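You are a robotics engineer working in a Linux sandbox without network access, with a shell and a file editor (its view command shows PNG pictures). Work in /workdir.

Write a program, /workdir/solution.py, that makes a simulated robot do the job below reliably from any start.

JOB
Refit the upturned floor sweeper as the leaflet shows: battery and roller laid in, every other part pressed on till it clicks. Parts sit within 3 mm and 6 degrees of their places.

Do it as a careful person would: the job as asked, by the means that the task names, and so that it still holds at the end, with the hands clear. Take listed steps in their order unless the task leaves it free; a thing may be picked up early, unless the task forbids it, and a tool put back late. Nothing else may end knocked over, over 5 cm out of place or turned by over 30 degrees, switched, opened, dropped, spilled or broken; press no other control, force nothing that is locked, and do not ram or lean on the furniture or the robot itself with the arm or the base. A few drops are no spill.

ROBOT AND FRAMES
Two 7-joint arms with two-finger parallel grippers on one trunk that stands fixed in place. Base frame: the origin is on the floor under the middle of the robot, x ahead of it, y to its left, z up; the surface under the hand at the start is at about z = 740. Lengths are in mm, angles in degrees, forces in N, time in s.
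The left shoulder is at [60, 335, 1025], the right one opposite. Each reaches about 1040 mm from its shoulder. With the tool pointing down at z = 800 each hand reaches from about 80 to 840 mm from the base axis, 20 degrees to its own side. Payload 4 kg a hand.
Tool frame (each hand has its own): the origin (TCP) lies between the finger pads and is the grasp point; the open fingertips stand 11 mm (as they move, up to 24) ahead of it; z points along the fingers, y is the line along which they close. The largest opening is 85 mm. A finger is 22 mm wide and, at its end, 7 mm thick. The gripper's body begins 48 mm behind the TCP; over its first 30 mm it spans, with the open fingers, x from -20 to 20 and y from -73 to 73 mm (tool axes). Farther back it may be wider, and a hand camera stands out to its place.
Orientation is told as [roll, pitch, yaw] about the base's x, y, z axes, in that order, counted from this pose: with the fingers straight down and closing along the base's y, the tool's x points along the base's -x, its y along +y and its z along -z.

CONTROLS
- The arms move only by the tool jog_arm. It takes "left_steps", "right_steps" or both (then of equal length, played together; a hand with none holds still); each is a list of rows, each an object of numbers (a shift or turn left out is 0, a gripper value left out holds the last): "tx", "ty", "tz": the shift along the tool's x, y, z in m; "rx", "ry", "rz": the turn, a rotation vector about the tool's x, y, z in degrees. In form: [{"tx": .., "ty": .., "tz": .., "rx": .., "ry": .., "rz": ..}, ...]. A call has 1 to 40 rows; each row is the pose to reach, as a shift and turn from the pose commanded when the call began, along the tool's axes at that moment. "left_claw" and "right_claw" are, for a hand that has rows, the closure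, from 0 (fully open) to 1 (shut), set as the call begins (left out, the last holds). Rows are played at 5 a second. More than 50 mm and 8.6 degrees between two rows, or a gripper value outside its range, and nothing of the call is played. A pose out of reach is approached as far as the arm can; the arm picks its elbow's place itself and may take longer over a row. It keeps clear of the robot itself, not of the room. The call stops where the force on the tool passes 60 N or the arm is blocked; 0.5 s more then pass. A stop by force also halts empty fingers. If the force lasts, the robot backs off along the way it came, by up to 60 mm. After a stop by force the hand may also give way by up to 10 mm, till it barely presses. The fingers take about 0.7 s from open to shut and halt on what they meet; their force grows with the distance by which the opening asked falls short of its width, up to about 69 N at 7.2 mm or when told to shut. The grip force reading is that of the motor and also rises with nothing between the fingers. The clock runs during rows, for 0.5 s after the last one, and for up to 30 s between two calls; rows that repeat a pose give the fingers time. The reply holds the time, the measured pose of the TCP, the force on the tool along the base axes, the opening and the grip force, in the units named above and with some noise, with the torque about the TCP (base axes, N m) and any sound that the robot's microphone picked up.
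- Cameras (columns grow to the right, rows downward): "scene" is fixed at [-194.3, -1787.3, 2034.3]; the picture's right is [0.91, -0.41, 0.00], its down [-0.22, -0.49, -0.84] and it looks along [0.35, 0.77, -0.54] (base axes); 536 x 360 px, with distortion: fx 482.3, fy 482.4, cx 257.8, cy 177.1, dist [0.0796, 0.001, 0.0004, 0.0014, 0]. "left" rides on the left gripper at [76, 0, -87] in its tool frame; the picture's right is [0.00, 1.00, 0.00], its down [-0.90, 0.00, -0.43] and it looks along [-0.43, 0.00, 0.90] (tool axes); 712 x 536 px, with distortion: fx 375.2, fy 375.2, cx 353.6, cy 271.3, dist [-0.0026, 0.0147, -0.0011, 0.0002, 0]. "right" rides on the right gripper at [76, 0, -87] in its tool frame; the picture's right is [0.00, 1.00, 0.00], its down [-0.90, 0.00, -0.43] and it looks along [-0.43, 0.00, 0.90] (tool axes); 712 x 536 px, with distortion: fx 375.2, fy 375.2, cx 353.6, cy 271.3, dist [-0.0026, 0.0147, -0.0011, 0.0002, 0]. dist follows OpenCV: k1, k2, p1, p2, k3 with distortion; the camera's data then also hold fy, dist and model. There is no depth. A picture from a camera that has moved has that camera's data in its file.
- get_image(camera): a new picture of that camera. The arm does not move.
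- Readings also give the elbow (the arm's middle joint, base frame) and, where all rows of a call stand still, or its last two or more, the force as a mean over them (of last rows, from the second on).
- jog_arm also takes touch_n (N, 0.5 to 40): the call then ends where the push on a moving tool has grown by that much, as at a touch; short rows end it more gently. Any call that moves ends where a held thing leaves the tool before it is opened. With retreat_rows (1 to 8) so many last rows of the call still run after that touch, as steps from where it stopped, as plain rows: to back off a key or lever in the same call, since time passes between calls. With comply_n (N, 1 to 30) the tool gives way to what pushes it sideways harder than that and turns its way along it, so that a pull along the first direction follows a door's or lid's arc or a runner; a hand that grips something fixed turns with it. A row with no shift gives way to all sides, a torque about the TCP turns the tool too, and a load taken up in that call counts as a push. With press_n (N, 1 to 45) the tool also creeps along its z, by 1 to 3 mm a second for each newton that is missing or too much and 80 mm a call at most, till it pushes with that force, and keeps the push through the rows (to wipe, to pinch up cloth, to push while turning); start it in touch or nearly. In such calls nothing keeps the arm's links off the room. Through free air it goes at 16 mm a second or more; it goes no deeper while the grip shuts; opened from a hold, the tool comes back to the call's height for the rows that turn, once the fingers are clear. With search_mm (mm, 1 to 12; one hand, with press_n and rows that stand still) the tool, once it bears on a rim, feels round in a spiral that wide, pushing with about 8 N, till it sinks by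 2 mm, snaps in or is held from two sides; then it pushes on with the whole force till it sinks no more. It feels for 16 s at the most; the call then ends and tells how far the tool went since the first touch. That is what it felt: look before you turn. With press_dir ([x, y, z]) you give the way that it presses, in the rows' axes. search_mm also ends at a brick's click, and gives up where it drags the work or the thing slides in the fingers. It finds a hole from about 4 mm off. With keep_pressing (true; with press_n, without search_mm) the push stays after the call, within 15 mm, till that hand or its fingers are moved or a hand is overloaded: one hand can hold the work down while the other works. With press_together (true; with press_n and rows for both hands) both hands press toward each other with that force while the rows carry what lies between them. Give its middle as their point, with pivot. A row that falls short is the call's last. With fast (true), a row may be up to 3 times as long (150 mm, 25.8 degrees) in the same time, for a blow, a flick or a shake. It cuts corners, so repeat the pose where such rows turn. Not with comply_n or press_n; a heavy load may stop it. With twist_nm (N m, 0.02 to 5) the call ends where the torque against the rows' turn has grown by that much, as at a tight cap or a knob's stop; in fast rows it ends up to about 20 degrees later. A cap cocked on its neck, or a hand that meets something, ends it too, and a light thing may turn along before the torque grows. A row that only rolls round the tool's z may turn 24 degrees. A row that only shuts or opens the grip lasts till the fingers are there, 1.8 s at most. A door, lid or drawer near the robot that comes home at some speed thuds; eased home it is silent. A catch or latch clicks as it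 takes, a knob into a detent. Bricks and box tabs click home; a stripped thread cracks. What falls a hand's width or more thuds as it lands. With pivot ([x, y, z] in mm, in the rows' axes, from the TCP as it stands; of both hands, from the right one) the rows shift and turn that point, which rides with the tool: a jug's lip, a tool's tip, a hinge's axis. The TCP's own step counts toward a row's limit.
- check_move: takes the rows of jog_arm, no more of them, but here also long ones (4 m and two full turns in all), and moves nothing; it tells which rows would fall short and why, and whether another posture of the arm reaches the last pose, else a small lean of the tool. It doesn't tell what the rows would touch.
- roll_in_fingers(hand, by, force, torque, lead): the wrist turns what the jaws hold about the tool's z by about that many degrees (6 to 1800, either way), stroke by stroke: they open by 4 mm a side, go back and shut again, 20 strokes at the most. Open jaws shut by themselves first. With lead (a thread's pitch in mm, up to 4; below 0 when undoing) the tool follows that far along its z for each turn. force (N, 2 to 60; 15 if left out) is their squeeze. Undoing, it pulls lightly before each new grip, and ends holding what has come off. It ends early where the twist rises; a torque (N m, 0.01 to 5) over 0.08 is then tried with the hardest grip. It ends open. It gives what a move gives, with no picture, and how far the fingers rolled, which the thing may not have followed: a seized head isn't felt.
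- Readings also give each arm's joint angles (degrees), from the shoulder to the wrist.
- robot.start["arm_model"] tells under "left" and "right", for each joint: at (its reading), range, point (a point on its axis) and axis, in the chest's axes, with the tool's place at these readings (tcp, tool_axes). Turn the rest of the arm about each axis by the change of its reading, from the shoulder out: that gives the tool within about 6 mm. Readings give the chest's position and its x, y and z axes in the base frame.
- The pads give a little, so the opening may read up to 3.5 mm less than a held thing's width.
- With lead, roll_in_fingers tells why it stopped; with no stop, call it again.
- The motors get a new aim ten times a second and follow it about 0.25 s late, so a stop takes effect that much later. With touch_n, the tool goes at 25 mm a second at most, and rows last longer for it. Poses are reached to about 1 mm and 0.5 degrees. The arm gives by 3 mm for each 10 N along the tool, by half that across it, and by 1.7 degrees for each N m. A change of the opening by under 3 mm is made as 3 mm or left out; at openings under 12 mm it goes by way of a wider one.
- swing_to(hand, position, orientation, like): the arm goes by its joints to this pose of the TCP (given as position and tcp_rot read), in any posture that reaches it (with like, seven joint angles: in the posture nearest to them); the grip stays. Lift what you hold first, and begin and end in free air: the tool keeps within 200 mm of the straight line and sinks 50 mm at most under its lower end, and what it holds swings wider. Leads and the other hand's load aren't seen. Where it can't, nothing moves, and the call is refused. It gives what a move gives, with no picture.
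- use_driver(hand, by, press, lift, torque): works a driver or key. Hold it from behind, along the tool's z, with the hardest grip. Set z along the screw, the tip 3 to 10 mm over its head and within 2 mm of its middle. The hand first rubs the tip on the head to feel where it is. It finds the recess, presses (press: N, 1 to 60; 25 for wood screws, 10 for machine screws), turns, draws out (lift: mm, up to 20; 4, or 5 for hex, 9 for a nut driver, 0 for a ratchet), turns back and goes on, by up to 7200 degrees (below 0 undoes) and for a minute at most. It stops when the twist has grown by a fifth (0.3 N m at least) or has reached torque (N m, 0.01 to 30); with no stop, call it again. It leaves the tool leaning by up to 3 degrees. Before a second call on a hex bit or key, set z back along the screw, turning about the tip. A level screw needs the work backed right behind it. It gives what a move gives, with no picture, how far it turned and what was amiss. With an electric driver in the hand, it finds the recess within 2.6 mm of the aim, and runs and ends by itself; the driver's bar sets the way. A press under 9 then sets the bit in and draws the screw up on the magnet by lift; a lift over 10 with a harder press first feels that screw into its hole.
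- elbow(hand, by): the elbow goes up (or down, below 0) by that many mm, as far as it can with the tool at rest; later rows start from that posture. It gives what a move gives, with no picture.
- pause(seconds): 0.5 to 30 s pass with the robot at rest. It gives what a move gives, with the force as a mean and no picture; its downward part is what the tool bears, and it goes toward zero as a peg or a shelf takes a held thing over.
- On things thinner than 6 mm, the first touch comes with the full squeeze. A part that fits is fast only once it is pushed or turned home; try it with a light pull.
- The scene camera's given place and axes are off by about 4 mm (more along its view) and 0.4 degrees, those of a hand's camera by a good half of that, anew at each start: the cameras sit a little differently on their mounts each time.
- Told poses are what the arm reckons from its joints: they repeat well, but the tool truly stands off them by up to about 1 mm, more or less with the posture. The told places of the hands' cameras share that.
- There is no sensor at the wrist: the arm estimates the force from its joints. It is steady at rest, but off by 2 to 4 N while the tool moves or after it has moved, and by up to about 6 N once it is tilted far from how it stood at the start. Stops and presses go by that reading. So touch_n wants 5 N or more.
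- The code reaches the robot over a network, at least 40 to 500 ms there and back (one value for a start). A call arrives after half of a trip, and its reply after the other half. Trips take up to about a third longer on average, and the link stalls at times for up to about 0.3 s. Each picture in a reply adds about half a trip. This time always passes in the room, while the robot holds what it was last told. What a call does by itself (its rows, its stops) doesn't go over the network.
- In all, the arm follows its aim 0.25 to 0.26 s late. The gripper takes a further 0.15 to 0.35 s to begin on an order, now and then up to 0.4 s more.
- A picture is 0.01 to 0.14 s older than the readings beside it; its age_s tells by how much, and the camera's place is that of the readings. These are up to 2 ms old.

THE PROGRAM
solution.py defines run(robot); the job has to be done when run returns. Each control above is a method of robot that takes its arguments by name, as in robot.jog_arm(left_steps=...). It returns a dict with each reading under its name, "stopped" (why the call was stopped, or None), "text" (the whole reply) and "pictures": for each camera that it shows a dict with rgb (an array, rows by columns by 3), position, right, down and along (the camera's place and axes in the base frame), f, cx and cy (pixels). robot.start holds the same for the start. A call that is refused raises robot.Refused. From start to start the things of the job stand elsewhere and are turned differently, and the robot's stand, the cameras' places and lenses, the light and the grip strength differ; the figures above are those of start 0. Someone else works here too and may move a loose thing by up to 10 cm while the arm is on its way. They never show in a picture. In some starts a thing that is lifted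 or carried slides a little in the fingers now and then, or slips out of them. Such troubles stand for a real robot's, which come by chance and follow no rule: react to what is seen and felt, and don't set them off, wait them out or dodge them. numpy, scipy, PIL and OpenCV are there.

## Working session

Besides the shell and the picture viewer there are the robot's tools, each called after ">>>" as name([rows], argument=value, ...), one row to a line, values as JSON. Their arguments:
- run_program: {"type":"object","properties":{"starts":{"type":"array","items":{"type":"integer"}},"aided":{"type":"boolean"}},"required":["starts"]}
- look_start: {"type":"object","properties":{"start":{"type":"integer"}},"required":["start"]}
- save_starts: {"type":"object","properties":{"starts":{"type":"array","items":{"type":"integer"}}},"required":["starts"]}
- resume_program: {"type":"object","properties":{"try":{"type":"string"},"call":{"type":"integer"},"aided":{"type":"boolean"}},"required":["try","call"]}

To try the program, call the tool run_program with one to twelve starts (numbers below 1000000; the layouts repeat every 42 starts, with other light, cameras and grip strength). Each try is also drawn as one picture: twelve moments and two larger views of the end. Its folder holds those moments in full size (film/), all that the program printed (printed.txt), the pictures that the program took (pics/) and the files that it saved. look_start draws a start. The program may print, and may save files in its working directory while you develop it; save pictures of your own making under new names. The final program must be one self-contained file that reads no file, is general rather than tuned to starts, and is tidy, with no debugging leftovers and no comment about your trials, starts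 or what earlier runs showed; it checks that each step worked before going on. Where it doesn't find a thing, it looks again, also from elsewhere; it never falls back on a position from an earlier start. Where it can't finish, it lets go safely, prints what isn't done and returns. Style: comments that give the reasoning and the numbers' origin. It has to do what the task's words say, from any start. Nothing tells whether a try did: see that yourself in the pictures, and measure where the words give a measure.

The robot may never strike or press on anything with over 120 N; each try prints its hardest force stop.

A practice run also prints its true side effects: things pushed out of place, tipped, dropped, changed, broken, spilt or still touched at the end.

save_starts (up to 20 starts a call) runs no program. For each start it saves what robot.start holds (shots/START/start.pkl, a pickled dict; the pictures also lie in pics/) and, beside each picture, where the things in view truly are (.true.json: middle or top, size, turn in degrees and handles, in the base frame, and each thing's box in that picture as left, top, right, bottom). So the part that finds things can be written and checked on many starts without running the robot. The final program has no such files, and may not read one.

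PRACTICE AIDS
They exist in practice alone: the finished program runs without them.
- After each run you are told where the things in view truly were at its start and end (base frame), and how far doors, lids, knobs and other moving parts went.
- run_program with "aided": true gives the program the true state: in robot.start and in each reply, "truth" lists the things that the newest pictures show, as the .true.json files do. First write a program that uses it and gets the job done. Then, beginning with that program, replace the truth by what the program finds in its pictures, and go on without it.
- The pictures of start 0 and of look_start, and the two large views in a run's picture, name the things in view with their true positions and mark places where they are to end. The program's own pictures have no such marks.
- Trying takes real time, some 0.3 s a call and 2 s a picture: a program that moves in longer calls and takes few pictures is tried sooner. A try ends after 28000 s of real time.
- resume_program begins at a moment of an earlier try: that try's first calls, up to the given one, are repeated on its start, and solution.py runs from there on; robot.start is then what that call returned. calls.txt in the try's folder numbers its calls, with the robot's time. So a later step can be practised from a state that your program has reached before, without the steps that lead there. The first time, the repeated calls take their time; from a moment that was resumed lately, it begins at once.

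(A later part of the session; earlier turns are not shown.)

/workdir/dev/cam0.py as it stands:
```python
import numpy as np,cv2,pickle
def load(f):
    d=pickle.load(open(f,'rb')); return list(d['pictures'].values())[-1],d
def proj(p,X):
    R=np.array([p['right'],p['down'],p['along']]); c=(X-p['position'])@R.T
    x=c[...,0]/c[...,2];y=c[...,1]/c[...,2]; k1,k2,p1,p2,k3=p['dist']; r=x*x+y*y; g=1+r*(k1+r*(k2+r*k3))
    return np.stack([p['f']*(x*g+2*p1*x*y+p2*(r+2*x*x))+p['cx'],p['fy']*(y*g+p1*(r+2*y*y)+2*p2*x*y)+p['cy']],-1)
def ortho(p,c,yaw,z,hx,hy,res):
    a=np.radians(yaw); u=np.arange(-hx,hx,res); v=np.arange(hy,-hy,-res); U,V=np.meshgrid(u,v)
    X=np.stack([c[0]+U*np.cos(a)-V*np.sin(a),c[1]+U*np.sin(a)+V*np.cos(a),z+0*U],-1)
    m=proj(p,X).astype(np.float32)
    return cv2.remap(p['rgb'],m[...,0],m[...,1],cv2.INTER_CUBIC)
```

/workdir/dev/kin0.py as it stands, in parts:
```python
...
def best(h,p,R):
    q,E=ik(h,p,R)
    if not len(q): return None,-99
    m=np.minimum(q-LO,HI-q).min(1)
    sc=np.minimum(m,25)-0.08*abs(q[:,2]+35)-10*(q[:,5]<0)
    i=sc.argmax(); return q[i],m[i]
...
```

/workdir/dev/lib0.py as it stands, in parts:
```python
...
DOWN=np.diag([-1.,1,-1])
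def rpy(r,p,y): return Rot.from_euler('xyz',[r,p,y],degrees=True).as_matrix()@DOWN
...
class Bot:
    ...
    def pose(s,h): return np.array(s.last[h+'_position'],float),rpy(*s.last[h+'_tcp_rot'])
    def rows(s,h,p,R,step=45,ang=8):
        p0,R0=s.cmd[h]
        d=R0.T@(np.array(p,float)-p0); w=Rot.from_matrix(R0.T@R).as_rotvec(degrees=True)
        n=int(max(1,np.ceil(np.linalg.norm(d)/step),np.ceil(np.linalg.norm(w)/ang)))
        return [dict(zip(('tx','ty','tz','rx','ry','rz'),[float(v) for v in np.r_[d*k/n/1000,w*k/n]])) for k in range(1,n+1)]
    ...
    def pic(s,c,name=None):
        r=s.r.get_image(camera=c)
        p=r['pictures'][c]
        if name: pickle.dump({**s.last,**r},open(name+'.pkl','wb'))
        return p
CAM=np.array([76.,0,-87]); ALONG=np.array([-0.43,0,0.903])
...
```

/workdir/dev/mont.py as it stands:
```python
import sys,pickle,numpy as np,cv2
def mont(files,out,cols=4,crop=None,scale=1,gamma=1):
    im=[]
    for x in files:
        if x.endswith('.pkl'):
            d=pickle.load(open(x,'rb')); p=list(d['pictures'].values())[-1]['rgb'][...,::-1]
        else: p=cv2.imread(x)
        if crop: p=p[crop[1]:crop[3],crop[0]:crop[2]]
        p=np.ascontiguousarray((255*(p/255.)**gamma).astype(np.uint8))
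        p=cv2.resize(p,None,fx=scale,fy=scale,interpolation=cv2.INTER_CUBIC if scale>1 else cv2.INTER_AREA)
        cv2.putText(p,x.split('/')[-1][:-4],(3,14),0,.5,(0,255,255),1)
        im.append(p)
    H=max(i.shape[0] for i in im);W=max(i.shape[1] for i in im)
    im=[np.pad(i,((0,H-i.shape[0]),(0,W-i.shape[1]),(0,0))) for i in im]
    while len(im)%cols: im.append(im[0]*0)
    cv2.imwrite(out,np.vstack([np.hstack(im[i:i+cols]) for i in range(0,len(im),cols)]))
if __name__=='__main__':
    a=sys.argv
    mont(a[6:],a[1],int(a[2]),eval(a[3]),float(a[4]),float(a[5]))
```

View /workdir/tmp/a.png

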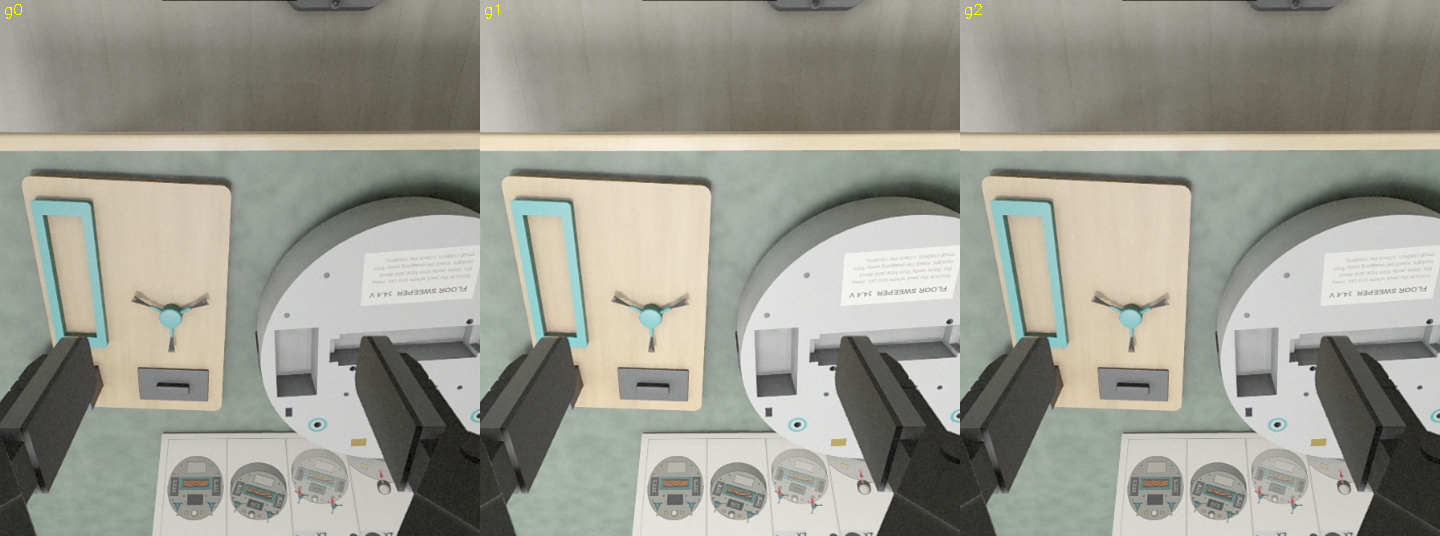

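View /workdir/tmp/b.png

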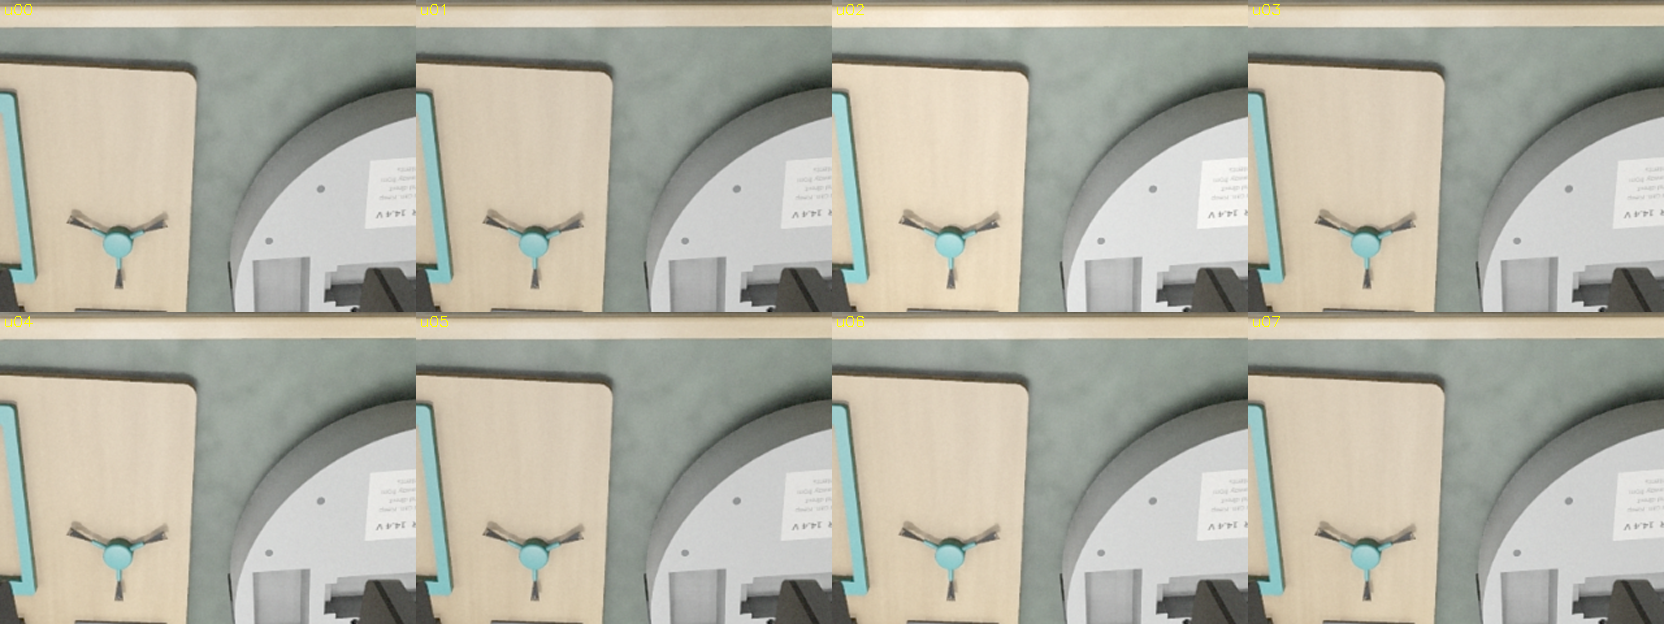

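```bash
cd /workdir; python3 dev/mont.py tmp/a.png 3 None 0.8 0.7 runs/008_start0/h??.pkl; head -32 runs/008_start0/calls.txt | tr '\n' ';'; grep -n "" runs/008_start0/printed.txt | sed -n 9,26p | cut -c1-170
```

```text
1 2.1 s jog_arm;2 4.8 s jog_arm;3 7.3 s jog_arm;4 9.9 s jog_arm;5 12.4 s jog_arm;6 14.8 s jog_arm;7 17.7 s jog_arm;8 20.4 s jog_arm;9 24.4 s swing_to;10 27.5 s swing_to;11 27.9 s get_image;12 33.5 s swing_to;13 33.9 s get_image;14 39.6 s swing_to;15 40.0 s get_image;16 51.6 s swing_to;17 53.8 s jog_arm;18 56.4 s jog_arm;19 56.8 s get_image;20 58.4 s jog_arm;21 60.3 s jog_arm;22 62.8 s swing_to;23 63.1 s get_image;24 66.6 s jog_arm;25 67.0 s get_image;26 71.9 s swing_to;27 73.2 s jog_arm;28 74.8 s jog_arm;29 77.3 s jog_arm;30 78.6 s jog_arm;31 84.3 s swing_to;32 86.1 s jog_arm;9:swing left 24.4 [ 0.  -0.1  0. ] [-27.  16. -31.  99.   9.  67.  83.] [-26.1, 16.5, -29.6, 98.3, 8.6, 67.5, 84.1] None
10:refused right [ 480.         -118.77618275 1088.78682206] it found no way there; nothing moved
11:swing left 27.5 [-0.6 -0.2  0. ] [  3.  26. -39.  76.  16.  84.  49.] [3.1, 26.8, -38.3, 75.0, 16.2, 83.9, 49.9] None
12:swing left 33.5 [-0.6 -0.2 -0.1] [  3.  26. -39.  76.  16.  84. -41.] [4.7, 26.1, -35.4, 75.1, 14.8, 83.4, -38.8] None
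13:swing left 39.6 [-0.4  0.  -0.2] [   3.   26.  -39.   76.   16.   84. -131.] [3.4, 26.6, -38.1, 75.2, 16.4, 83.7, -130.1] None
14:refused right [480.          25.0998087  990.14941443] it found no way there; nothing moved
15:swing left 51.6 [ 0.1  0.  -0.3] [  6.  63. -33.  32.  29.  89.  70.] [5.5, 64.2, -34.1, 31.3, 30.2, 89.2, 70.3] None
16:battery pack 8.0 68.7
17:go left [np.float64(724.0), np.float64(175.0), 1060] stopped None err 64.70965924805975
18:swing left 62.8 [228.8  44.4 -46.4] [  3.  26. -39.  76.  16.  84. -41.] [12.5, 62.8, -24.5, 9.1, 23.0, 108.7, 64.9] stopped (left hand): the held thing left the tool;
19:go left [ 480.  120. 1060.] stopped None err 237.45504837758241
20:0.0 [-0.7, -0.9, 1.3]
21:swing left 71.9 [0.4 0.2 0. ] [  6.  63. -33.  32.  29.  89.  70.] [5.7, 63.8, -32.2, 31.6, 28.4, 88.7, 71.2] None
22:swing left 84.3 [0.  0.2 0.5] [-15.  41. -37.  83.  26.  65. -24.] [-14.1, 41.1, -34.9, 82.3, 24.9, 64.1, -21.9] None
23:brush roller 33.2 66.9
24:swing left 95.1 [-0.1 -0.3  0.1] [  3.  26. -39.  76.  16.  84. -41.] [3.9, 26.4, -37.0, 75.1, 15.6, 83.5, -39.5] None
25:33.2 [-0.9, 1.9, 0.7]
26:swing left 103.0 [-0.5  0.1 -0.4] [-15.  41. -37.  83.  26.  65. -24.] [-14.1, 41.3, -34.6, 82.1, 24.5, 64.4, -21.5] None
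```

View /workdir/tmp/a.png

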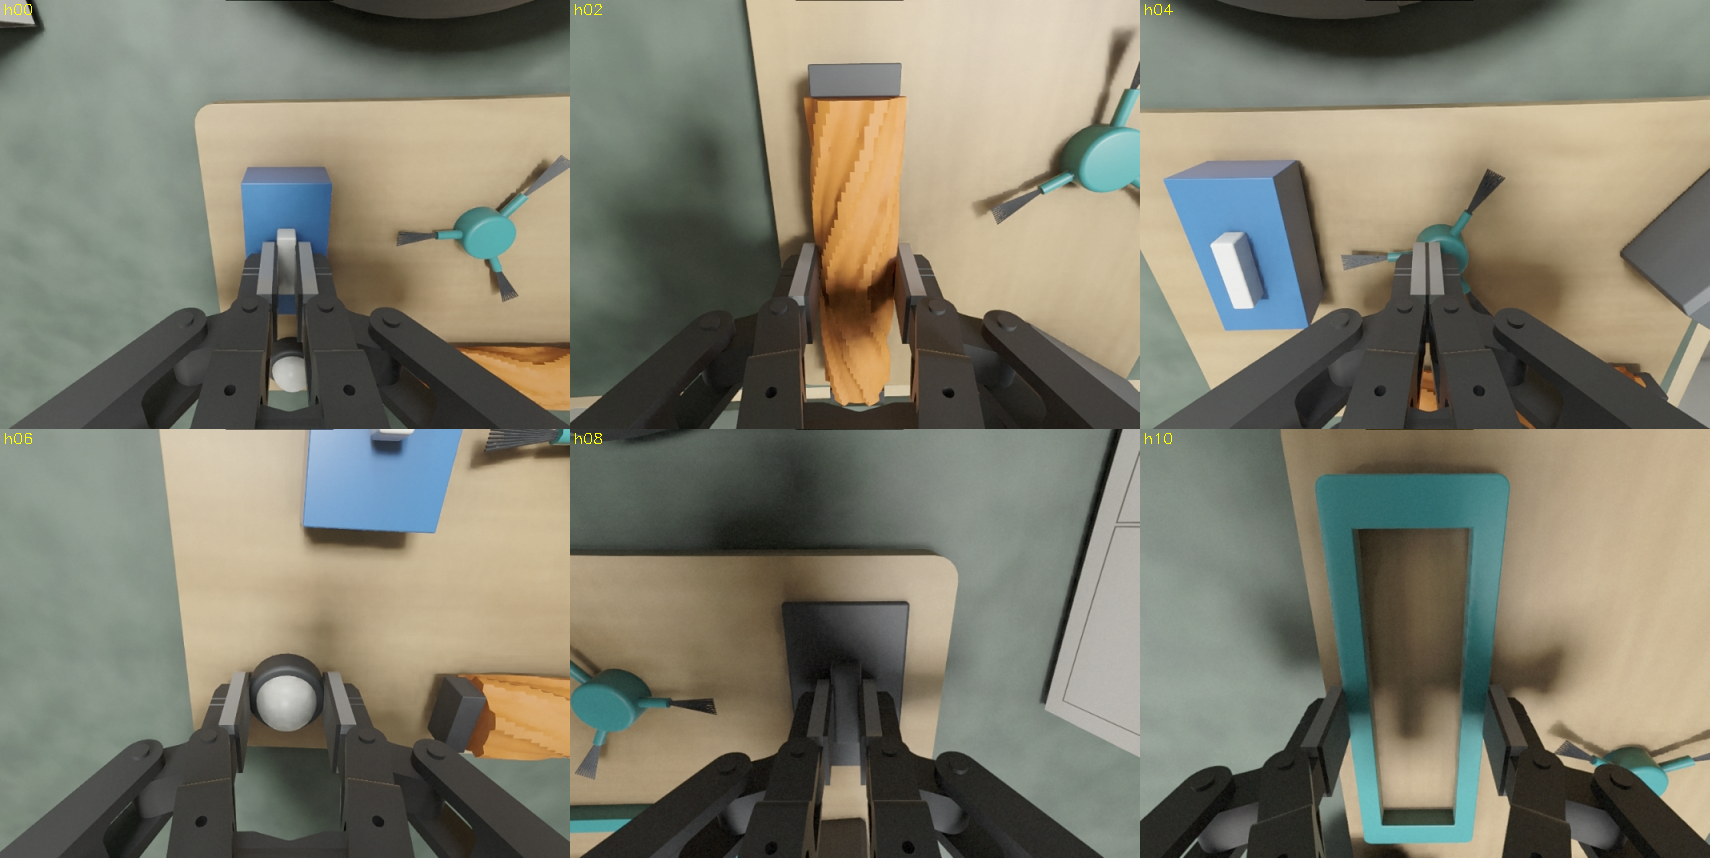

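View /workdir/runs/008_start0/film.png

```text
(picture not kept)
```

```bash
cd /workdir; cat > dev/mv0.py <<'E'
def tilt(axis):
    a=np.array(axis,float); a/=np.linalg.norm(a); c=np.cross([0,0,-1.],a); s=np.linalg.norm(c)
    return np.eye(3) if s<1e-9 else Rot.from_rotvec(c/s*np.arctan2(s,-a[2])).as_matrix()
def frame(axis,yaw): return tilt(axis)@rpy(0,0,yaw)
def spin(R):
    M=tilt(R[:,2]).T@R@DOWN; return np.degrees(np.arctan2(M[1,0],M[0,0]))
def jog(b,h,poses,claw=None,hold=0,**kw):
    poses=list(poses)+[poses[-1]]*hold
    while poses:
        p0,R0=b.pose(h); rows=[]
        while poses and len(rows)<40:
            p,R=poses[0]; w=Rot.from_matrix(R0.T@R).as_rotvec(degrees=True)
            if np.linalg.norm(w)>170: break
            rows.append(dict(zip(('tx','ty','tz','rx','ry','rz'),[float(v) for v in np.r_[R0.T@(p-p0)/1000,w]]))); poses.pop(0)
        a={h+'_steps':rows}
        if claw is not None: a[h+'_claw']=claw
        b.last=b.r.jog_arm(**a,**kw)
        e=np.linalg.norm(b.pose(h)[0]-p)
        if b.last['stopped'] or (e>3 and not kw):
            print('jog',h,p,'err',e,b.last['stopped'],[ (k,v) for k,v in b.last.items() if 'arm can' in k]); break
    return b.last
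def mv(b,h,p,R,step=42,ang=7.5,**kw):
    p=np.array(p,float); p0,R0=b.pose(h); sg=1 if h=='left' else -1
    y0=spin(R0); y1=spin(R); dy=(y1-y0+180)%360-180
    q,m=best(h,p,R)
    if q is not None and m>0:
        want=-(q[6]-b.last[h+'_joint angles'][6])*sg
        dy+=360*round((want-dy)/360)
    else: print('unreach',h,p,m)
    a=np.degrees(np.arccos(np.clip(R0[:,2]@R[:,2],-1,1)))
    n=int(max(1,np.ceil(np.linalg.norm(p-p0)/step),np.ceil((abs(dy)+1.3*a)/ang)))
    return jog(b,h,[(p0+(p-p0)*t,frame(R0[:,2]*(1-t)+R[:,2]*t,y0+dy*t)) for t in np.arange(1,n+1)/n],**kw)
def tip(w): return 11+np.sqrt(57.5**2-(w/2-5.5)**2)-44
def lookat(cam,tg,xhint):
    a=np.array(tg,float)-cam; a/=np.linalg.norm(a)
    r=np.cross(a,xhint); r/=np.linalg.norm(r); d=np.cross(a,r)
    C=np.array([[0,1,0],[-0.903,0,-0.43],[-0.43,0,0.903]])
    R=Rot.from_matrix(np.array([r,d,a]).T@C).as_matrix()
    return np.array(cam)-R@CAM,R
def show(b,h,t=''):
    r=b.last; print(t,h,r['time'],r[h+'_position'],r[h+'_tcp_rot'],'F',r[h+'_contact_force'],'w',r[h+'_width'],r[h+'_finger_force'],'q',r[h+'_joint angles'],r['stopped'],[(k,v) for k,v in r.items() if k not in b.r.start and k!='truth' and 'allow' not in k])
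E
cat > dev/x1.py <<'E'
def run(robot):
    b=Bot(robot)
    T=robot.start['truth']
    def c(n,side):
        t=[t for t in T if t['name']==n and (t['centre'][1]>0)==(side=='left')][0]; return np.array(t['centre']),t['yaw'],t['foot_top_z'][1]
    i=0
    for h,o,names in (('left','right',[('battery pack',8,8),('brush roller',33,24),('side brush',26,10)]),('right','left',[('battery cover',12,8),('roller guard',57,7)])):
        sg=1 if h=='left' else -1
        mv(b,h,[450,350*sg,1000],rpy(0,0,90*sg))
        if h=='left':
            mv(b,o,*lookat([450,-230*sg,1050],[450,120*sg,1050],[0,0,1])); show(b,o)
            for k,y in enumerate((90,180,270)):
                mv(b,h,[450,120*sg,980],rpy(0,0,y),hold=1,claw=0 if k<2 else 1); b.pic(o,f'g{k}')
        mv(b,o,*lookat([450,-70*sg,940],[450,130*sg,920],[0,0,1])); show(b,o)
        for n,w,dep in names:
            p,y,top=c(n,h)
            if n=='side brush': y+=90; p=p+7.5*np.array([np.cos(np.radians(y)),np.sin(np.radians(y)),0])
            y=((y*sg+20)%180-20)*sg
            R=rpy(0,0,y); g=np.array([p[0],p[1],top-dep+tip(w)])
            mv(b,h,[g[0],g[1],880],R,claw=max(0,1-(w+18)/85))
            mv(b,h,g,R,step=25)
            r=mv(b,h,g,R,claw=1,hold=3); show(b,h,n)
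            b.pic(h,f'h{i:02d}')
            mv(b,h,g+[0,0,30],R,step=10)
            mv(b,h,[g[0],g[1],920],R)
            for a,yy in ((0,180),(45,135),(70,90)):
                mv(b,h,[450,130*sg,940],frame([0,-sg*np.sin(np.radians(a)),-np.cos(np.radians(a))],yy*sg),hold=1); show(b,h)
                b.pic(o,f'u{i:02d}'); i+=1
            mv(b,h,[g[0],g[1],920],R)
            mv(b,h,g+[0,0,20],R); mv(b,h,g+[0,0,1],R,step=5)
            mv(b,h,g+[0,0,1],R,claw=max(0,1-(w+18)/85),hold=2); mv(b,h,[g[0],g[1],900],R)
        mv(b,o,[450,-350*sg,1000],rpy(0,0,-90*sg))
E
cat dev/lib0.py dev/kin0.py dev/mv0.py dev/x1.py > solution.py
```

```text
(no output)
```

>>> run_program(starts=[24], aided=true)

```text
start 24: the program ran to its end; ended at 225 s after 98 calls; force stops 0; side effects: none; picture: runs/009_start24/film.png
truly, at the start (base frame, mm): floor sweeper middle [579.0, 15.0, 775.0], turned -91.0 degrees; battery pack middle [665.0, 272.0, 776.0], turned -87.0 degrees; brush roller middle [512.0, 361.0, 775.0], turned 3.0 degrees; battery cover middle [687.0, -215.0, 761.0], turned -89.0 degrees; roller guard middle [546.0, -318.0, 759.0], turned 1.0 degrees; drive unit middle [423.0, 265.0, 779.0], turned 163.0 degrees; side brush middle [573.0, 267.0, 759.0], turned -87.0 degrees; drive unit middle [480.0, -217.0, 788.0], turned 1.0 degrees; side brush middle [595.0, -216.0, 759.0], turned -89.0 degrees; ball castor middle [667.0, 480.0, 757.0], turned 137.0 degrees; roller board middle [560.0, 301.0, 749.0], turned -87.0 degrees; guard board middle [585.0, -256.0, 749.0], turned -89.0 degrees
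truly, at the end (base frame, mm): floor sweeper middle [579.0, 15.0, 775.0], turned -91.0 degrees; battery pack middle [662.0, 272.0, 776.0], turned -87.0 degrees; brush roller middle [509.0, 361.0, 775.0], turned 3.0 degrees; battery cover middle [686.0, -214.0, 761.0], turned -89.0 degrees; roller guard middle [546.0, -318.0, 759.0], turned 1.0 degrees; drive unit middle [486.0, -194.0, 788.0], turned 1.0 degrees; side brush middle [595.0, -216.0, 759.0], turned -89.0 degrees; ball castor middle [667.0, 480.0, 757.0], turned 137.0 degrees; guard board middle [585.0, -256.0, 749.0], turned -89.0 degrees; roller board middle [558.0, 301.0, 749.0], turned -87.0 degrees; spinner board middle [625.0, -288.0, 466.0], turned -90.0 degrees
truly, parts that move: pizza box right front ear turns from 90 (shut) to 0 (open) degrees: -0 at the start, -0 to -0 on the way, -0 at the end
ded pose is now the measured one')]
battery cover right 153.8 [687.6, -214.8, 787.7] [-0.1, -0.1, -89.1] F [-2.0, 0.1, 1.8] w 12.1 49.6 q [-0.1, 61.7, -26.0, 57.9, 25.1, 65.3, 66.9] None [('left_mean force', [-3.42, -0.54, 4.9]), ('right_mean force', [-2.08, -0.19, 1.19]), ('the left forearm leant on something, up to 10 N', ''), ('hardest press of base, trunk or arm so far', '61 N'), ('stops so far', 2)]
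 right 161.4 [449.9, -131.1, 939.5] [0.0, 0.2, -179.6] F [0.5, 0.7, -1.0] w 12.1 50.0 q [18.9, 24.1, -11.3, 97.2, 5.5, 59.1, -31.6] None [('the left forearm leant on something, up to 10 N', ''), ('hardest press of base, trunk or arm so far', '61 N'), ('stops so far', 2)]
 right 165.9 [449.7, -130.3, 939.8] [-35.1, 29.8, -144.9] F [-1.5, -0.6, -1.0] w 12.1 49.8 q [-35.7, 35.9, -47.8, 112.4, -29.4, 40.9, 62.0] None [('the left forearm leant on something, up to 10 N', ''), ('hardest press of base, trunk or arm so far', '61 N'), ('stops so far', 2)]
 right 169.9 [450.2, -129.9, 939.8] [-0.9, 70.1, -90.9] F [-0.7, -0.1, -0.4] w 12.1 49.4 q [-53.3, 68.0, -67.8, 114.2, -18.8, 34.4, 110.9] None [('the left forearm leant on something, up to 10 N', ''), ('hardest press of base, trunk or arm so far', '61 N'), ('stops so far', 2)]
roller guard right 189.6 [546.2, -317.9, 780.0] [-0.1, -0.1, 0.7] F [0.8, 0.3, 0.2] w 56.9 49.4 q [-23.0, 50.9, -40.6, 96.6, 42.2, 48.8, 144.5] None [('left_mean force', [-3.1, 0.58, 3.71]), ('right_mean force', [0.84, 0.34, 0.07]), ('the left forearm leant on something, up to 9 N', ''), ('hardest press of base, trunk or arm so far', '61 N'), ('stops so far', 2)]
jog right [ 453.86  -137.56   939.208] err 7.9479345744665 None []
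 right 198.9 [458.3, -144.0, 937.8] [0.0, 0.0, -165.6] F [0.9, 0.4, 0.0] w 56.9 49.5 q [17.9, 24.5, -9.9, 96.9, 4.7, 59.1, -15.0] None [('the left forearm leant on something, up to 10 N', ''), ('hardest press of base, trunk or arm so far', '61 N'), ('stops so far', 2)]
 right 203.0 [449.6, -130.2, 939.8] [-35.2, 30.0, -144.7] F [-1.5, -0.5, -0.2] w 56.9 49.6 q [-31.8, 33.5, -41.1, 112.6, -35.6, 43.4, 68.1] None [('the left forearm leant on something, up to 10 N', ''), ('hardest press of base, trunk or arm so far', '61 N'), ('stops so far', 2)]
 right 207.0 [450.3, -130.3, 940.2] [-0.2, 69.9, -90.3] F [-1.7, 0.3, -1.7] w 56.9 49.9 q [-51.4, 63.5, -62.5, 114.4, -28.7, 36.8, 120.4] None [('the left forearm leant on something, up to 10 N', ''), ('hardest press of base, trunk or arm so far', '61 N'), ('stops so far', 2)]
```

```bash
cd /workdir; cut -c1-330 runs/009_start24/printed.txt | head -22; python3 dev/mont.py tmp/a.png 3 "(120,0,600,536)" 1 0.6 runs/009_start24/g?.pkl; python3 dev/mont.py tmp/b.png 3 "(156,110,556,410)" 1.1 0.6 runs/009_start24/u*.pkl
```

```text
 right 10.7 [450.3, -119.3, 1018.3] [179.7, 64.5, 89.7] F [2.2, 0.3, -1.2] w 85.1 0.0 q [-53.3, 101.2, -71.6, 110.7, -36.4, 47.5, 140.5] None []
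jog right [450.          37.56600731 897.87454367] err 37.070334260295525 stopped in row 5 (right hand): the arm was blocked (hand on something outside); the commanded pose is now the measured one []
 right 24.4 [450.4, 18.9, 929.9] [175.0, 68.2, 85.8] F [2.0, -1.3, -3.4] w 85.1 0.0 q [-36.1, 113.4, -72.5, 104.2, -34.9, 35.6, 152.4] stopped in row 5 (right hand): the arm was blocked (hand on something outside); the commanded pose is now the measured one [('the right wrist leant on something, up to 62 N', ''), ('hardest press
jog left [665. 272. 880.] err 11.454693361238485 None []
battery pack left 33.3 [664.8, 272.2, 810.2] [-0.1, 0.2, 93.1] F [0.9, 0.8, 1.1] w 7.9 49.9 q [-1.7, 54.1, -14.8, 67.0, 13.6, 60.4, 73.0] None [('left_mean force', [0.64, 0.37, 1.54]), ('right_mean force', [2.15, -1.27, -2.12]), ('the right wrist leant on something, up to 8 N', ''), ('hardest press of base, trunk or arm so far',
 left 40.7 [450.1, 130.1, 939.2] [0.1, 0.2, -179.7] F [-0.2, 1.3, -0.4] w 7.9 49.4 q [28.3, 23.5, 1.9, 97.5, -0.8, 58.9, -26.4] None [('the right wrist leant on something, up to 9 N', ''), ('hardest press of base, trunk or arm so far', '60 N'), ('stops so far', 1)]
 left 45.2 [451.0, 130.5, 940.1] [35.0, 30.0, 144.3] F [-2.0, 1.3, 1.2] w 7.9 50.1 q [-21.3, 29.6, -25.6, 112.5, -45.1, 49.4, 77.1] None [('the right wrist leant on something, up to 9 N', ''), ('hardest press of base, trunk or arm so far', '60 N'), ('stops so far', 1)]
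 left 49.3 [449.3, 129.7, 940.4] [0.5, 70.2, 90.8] F [-3.5, 1.1, 1.8] w 7.9 50.2 q [-42.6, 52.4, -44.1, 115.2, -51.0, 48.5, 141.1] None [('the right wrist leant on something, up to 9 N', ''), ('hardest press of base, trunk or arm so far', '60 N'), ('stops so far', 1)]
brush roller left 66.9 [512.6, 360.8, 790.9] [0.3, 0.2, 3.0] F [0.8, 0.8, 1.3] w 33.1 49.7 q [-19.4, 42.0, -23.7, 103.2, 25.1, 40.3, 158.6] None [('left_mean force', [0.37, 0.91, 1.24]), ('right_mean force', [2.0, -0.38, -1.82]), ('the right wrist leant on something, up to 8 N', ''), ('hardest press of base, trunk or arm so far'
jog left [450. 130. 940.] err 9.409569596958184 None []
 left 76.4 [453.3, 138.7, 938.6] [0.1, 0.1, 172.4] F [0.5, 0.6, 0.0] w 33.1 49.7 q [31.2, 23.4, 7.6, 97.9, -3.6, 58.8, -14.7] None [('the right wrist leant on something, up to 9 N', ''), ('hardest press of base, trunk or arm so far', '60 N'), ('stops so far', 1)]
 left 80.7 [450.1, 130.6, 940.4] [35.3, 29.7, 145.1] F [-1.8, 1.6, 2.9] w 33.1 49.5 q [-16.1, 28.2, -18.0, 113.0, -49.0, 52.0, 79.9] None [('the right wrist leant on something, up to 8 N', ''), ('hardest press of base, trunk or arm so far', '60 N'), ('stops so far', 1)]
 left 84.6 [449.4, 129.7, 940.0] [-0.1, 70.2, 90.2] F [-3.4, 0.3, 3.6] w 33.1 49.4 q [-36.8, 48.5, -34.5, 115.3, -57.4, 55.0, 147.1] None [('the right wrist leant on something, up to 9 N', ''), ('hardest press of base, trunk or arm so far', '60 N'), ('stops so far', 1)]
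jog left [580.48972151 267.39251967 785.00877125] err 3.476998006639859 None []
side brush left 103.4 [583.4, 267.6, 786.9] [0.1, -0.2, 3.3] F [4.6, 0.6, 1.7] w 4.0 44.9 q [-6.9, 48.8, -23.5, 88.0, 24.0, 48.1, 151.1] None [('left_mean force', [3.41, 0.43, 1.48]), ('right_mean force', [1.46, -1.27, -1.17]), ('the right wrist leant on something, up to 9 N', ''), ('hardest press of base, trunk or arm so far', 
jog left [580.48972151 267.39251967 815.00877125] err 3.2919590137304415 None []
jog left [450. 130. 940.] err 7.803204469959748 None []
 left 114.1 [454.7, 136.2, 939.4] [0.2, 0.3, 172.4] F [0.7, 0.0, 1.1] w 4.0 45.0 q [34.2, 23.6, 11.6, 97.7, -5.5, 58.9, -13.2] None [('the right wrist leant on something, up to 10 N', ''), ('hardest press of base, trunk or arm so far', '60 N'), ('stops so far', 1)]
 left 118.5 [450.0, 130.2, 940.2] [35.3, 29.8, 145.1] F [-2.9, 1.5, 2.7] w 4.0 44.8 q [-12.6, 27.6, -13.2, 113.2, -51.1, 53.7, 81.9] None [('the right wrist leant on something, up to 9 N', ''), ('hardest press of base, trunk or arm so far', '60 N'), ('stops so far', 1)]
 left 122.5 [450.0, 130.3, 940.0] [-0.1, 70.1, 90.0] F [-2.4, 1.1, 3.9] w 4.0 45.3 q [-32.2, 46.3, -27.4, 115.1, -60.7, 59.7, 150.0] None [('the right wrist leant on something, up to 9 N', ''), ('hardest press of base, trunk or arm so far', '60 N'), ('stops so far', 1)]
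jog left [450.         -37.56600731 897.87454367] err 46.53479007215116 stopped in row 29 (left hand): the arm was blocked (forearm on something outside); the commanded pose is now the measured one []
 left 147.9 [469.9, 1.8, 912.7] [-137.0, 72.8, -45.9] F [-3.6, 0.4, 4.6] w 43.9 0.0 q [-39.2, 106.5, -71.1, 104.9, -31.2, 32.0, 154.5] stopped in row 29 (left hand): the arm was blocked (forearm on something outside); the commanded pose is now the measured one [('the left forearm leant on something, up to 62 N', ''), ('hardest p
```

View /workdir/tmp/a.png

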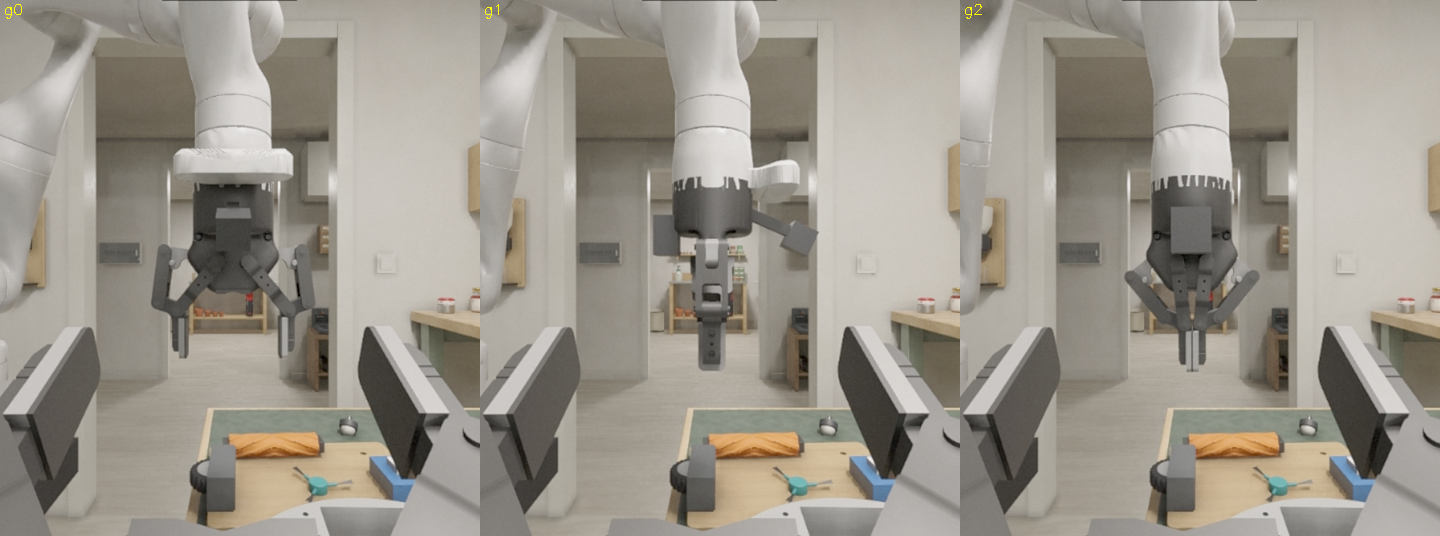

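View /workdir/tmp/b.png

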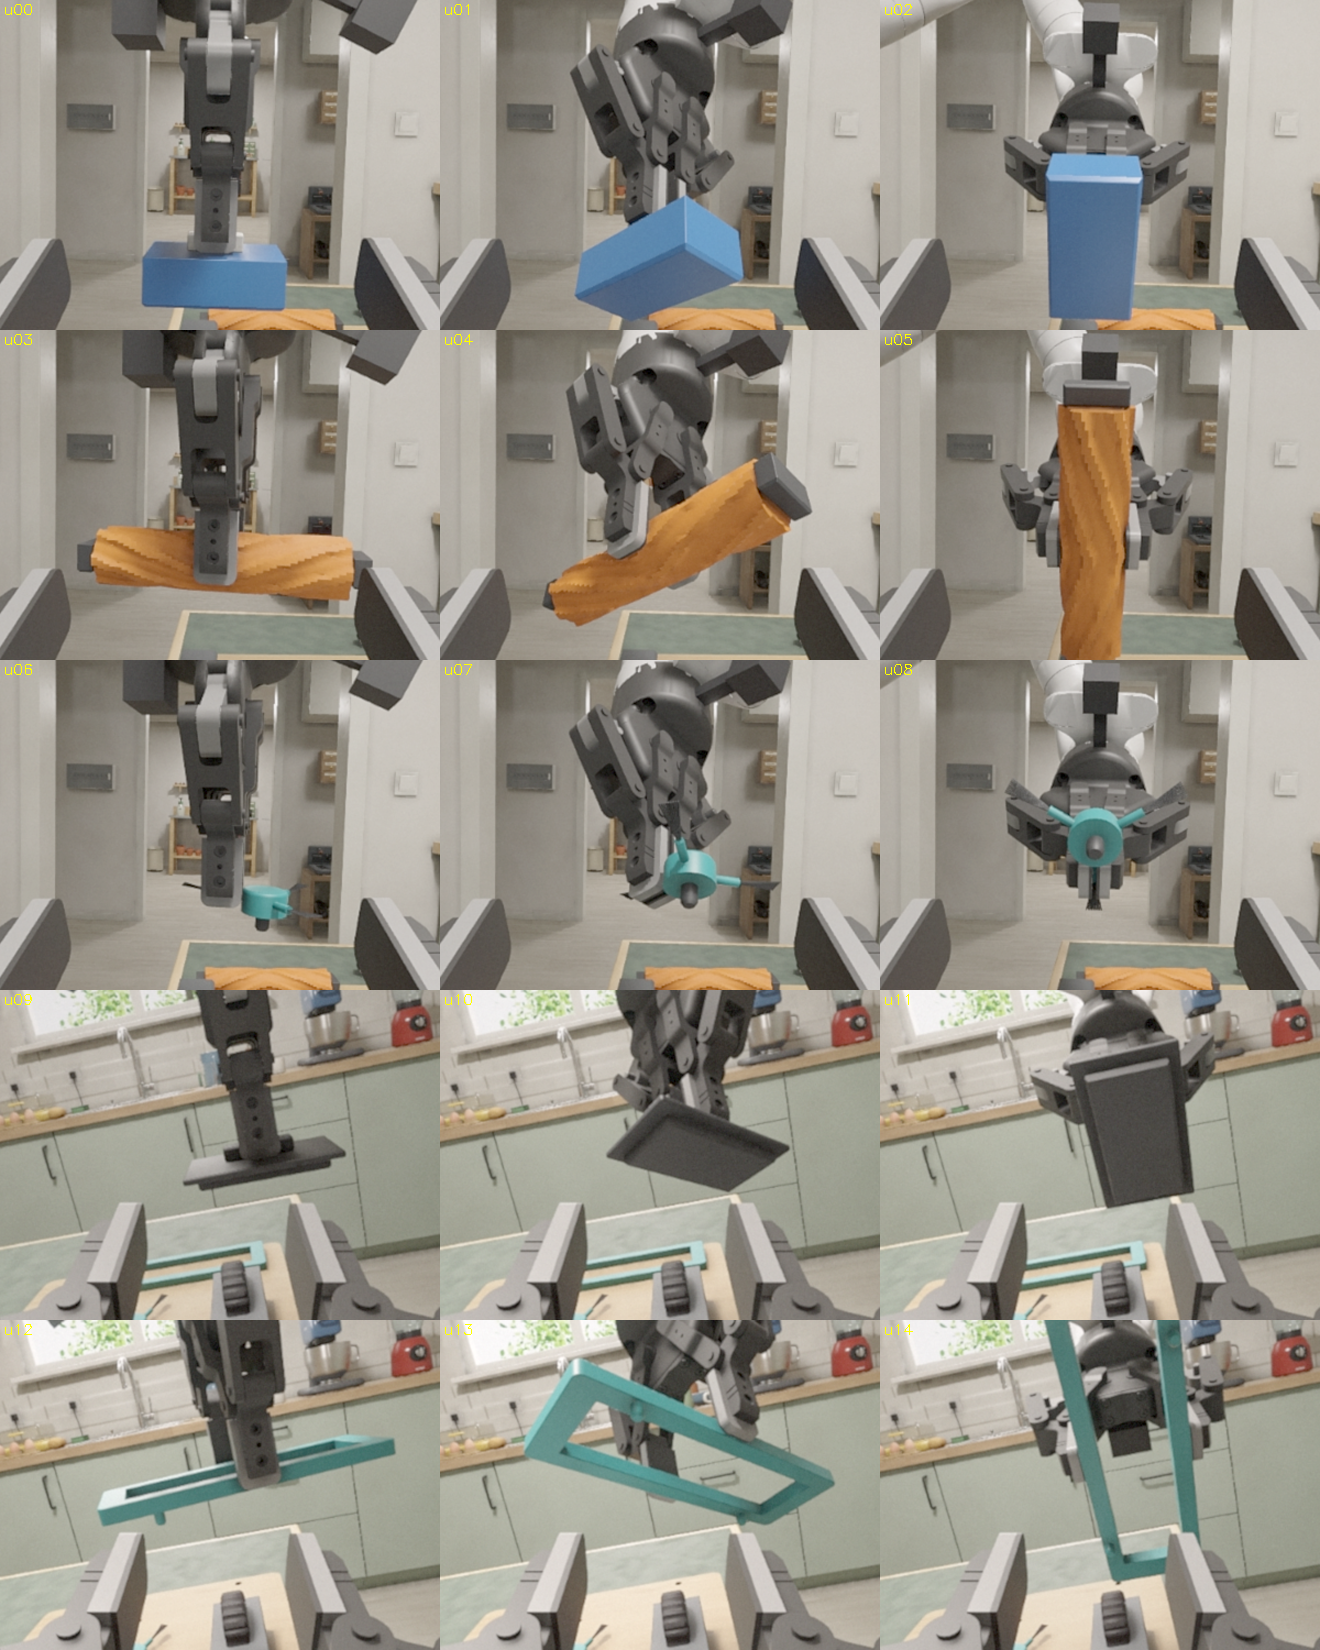

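```bash
cd /workdir; cat > dev/side.py <<'E'
exec(open('/workdir/dev/cam0.py').read()+open('/workdir/dev/lib0.py').read())
def side(f,h,ax,off,u0,u1,v0,v1,res,grid=10,gamma=.6):
    p,d=load(f); P=np.array(d[h+'_position']); R=rpy(*d[h+'_tcp_rot'])
    U,V=np.meshgrid(np.arange(u0,u1,res),np.arange(v0,v1,res))
    L={'x':[U,0*U+off,V],'y':[0*U+off,U,V],'z':[U,V,0*U+off]}[ax]
    m=proj(p,np.stack(L,-1)@R.T+P).astype(np.float32)
    o=cv2.remap(p['rgb'],m[...,0],m[...,1],cv2.INTER_CUBIC)[...,::-1]
    o=np.ascontiguousarray((255*(o/255.)**gamma).astype(np.uint8)); ov=o.copy()
    for k in range(-400,400,grid):
        col=(0,0,255) if k%(5*grid)==0 else (255,200,0)
        i=int((k-u0)/res); j=int((k-v0)/res)
        cv2.line(ov,(i,0),(i,9999),col,1); cv2.line(ov,(0,j),(9999,j),col,1)
    o=cv2.addWeighted(o,.7,ov,.3,0)
    for k in range(-400,400,2*grid):
        cv2.putText(o,str(k),(int((k-u0)/res)-10,10),0,.35,(0,255,255)); cv2.putText(o,str(k),(0,int((k-v0)/res)+4),0,.35,(0,255,255))
    return o
E
python3 - <<'E'
exec(open('/workdir/dev/side.py').read())
D='/workdir/runs/009_start24/'
cv2.imwrite('/workdir/tmp/a.png',np.hstack([side(D+'g0.pkl','left','y',15,-90,90,-320,40,.4),side(D+'g1.pkl','left','x',0,-70,110,-320,40,.4),side(D+'g2.pkl','left','y',-15,-90,90,-320,40,.4)]))
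E
```

```text
(no output)
```

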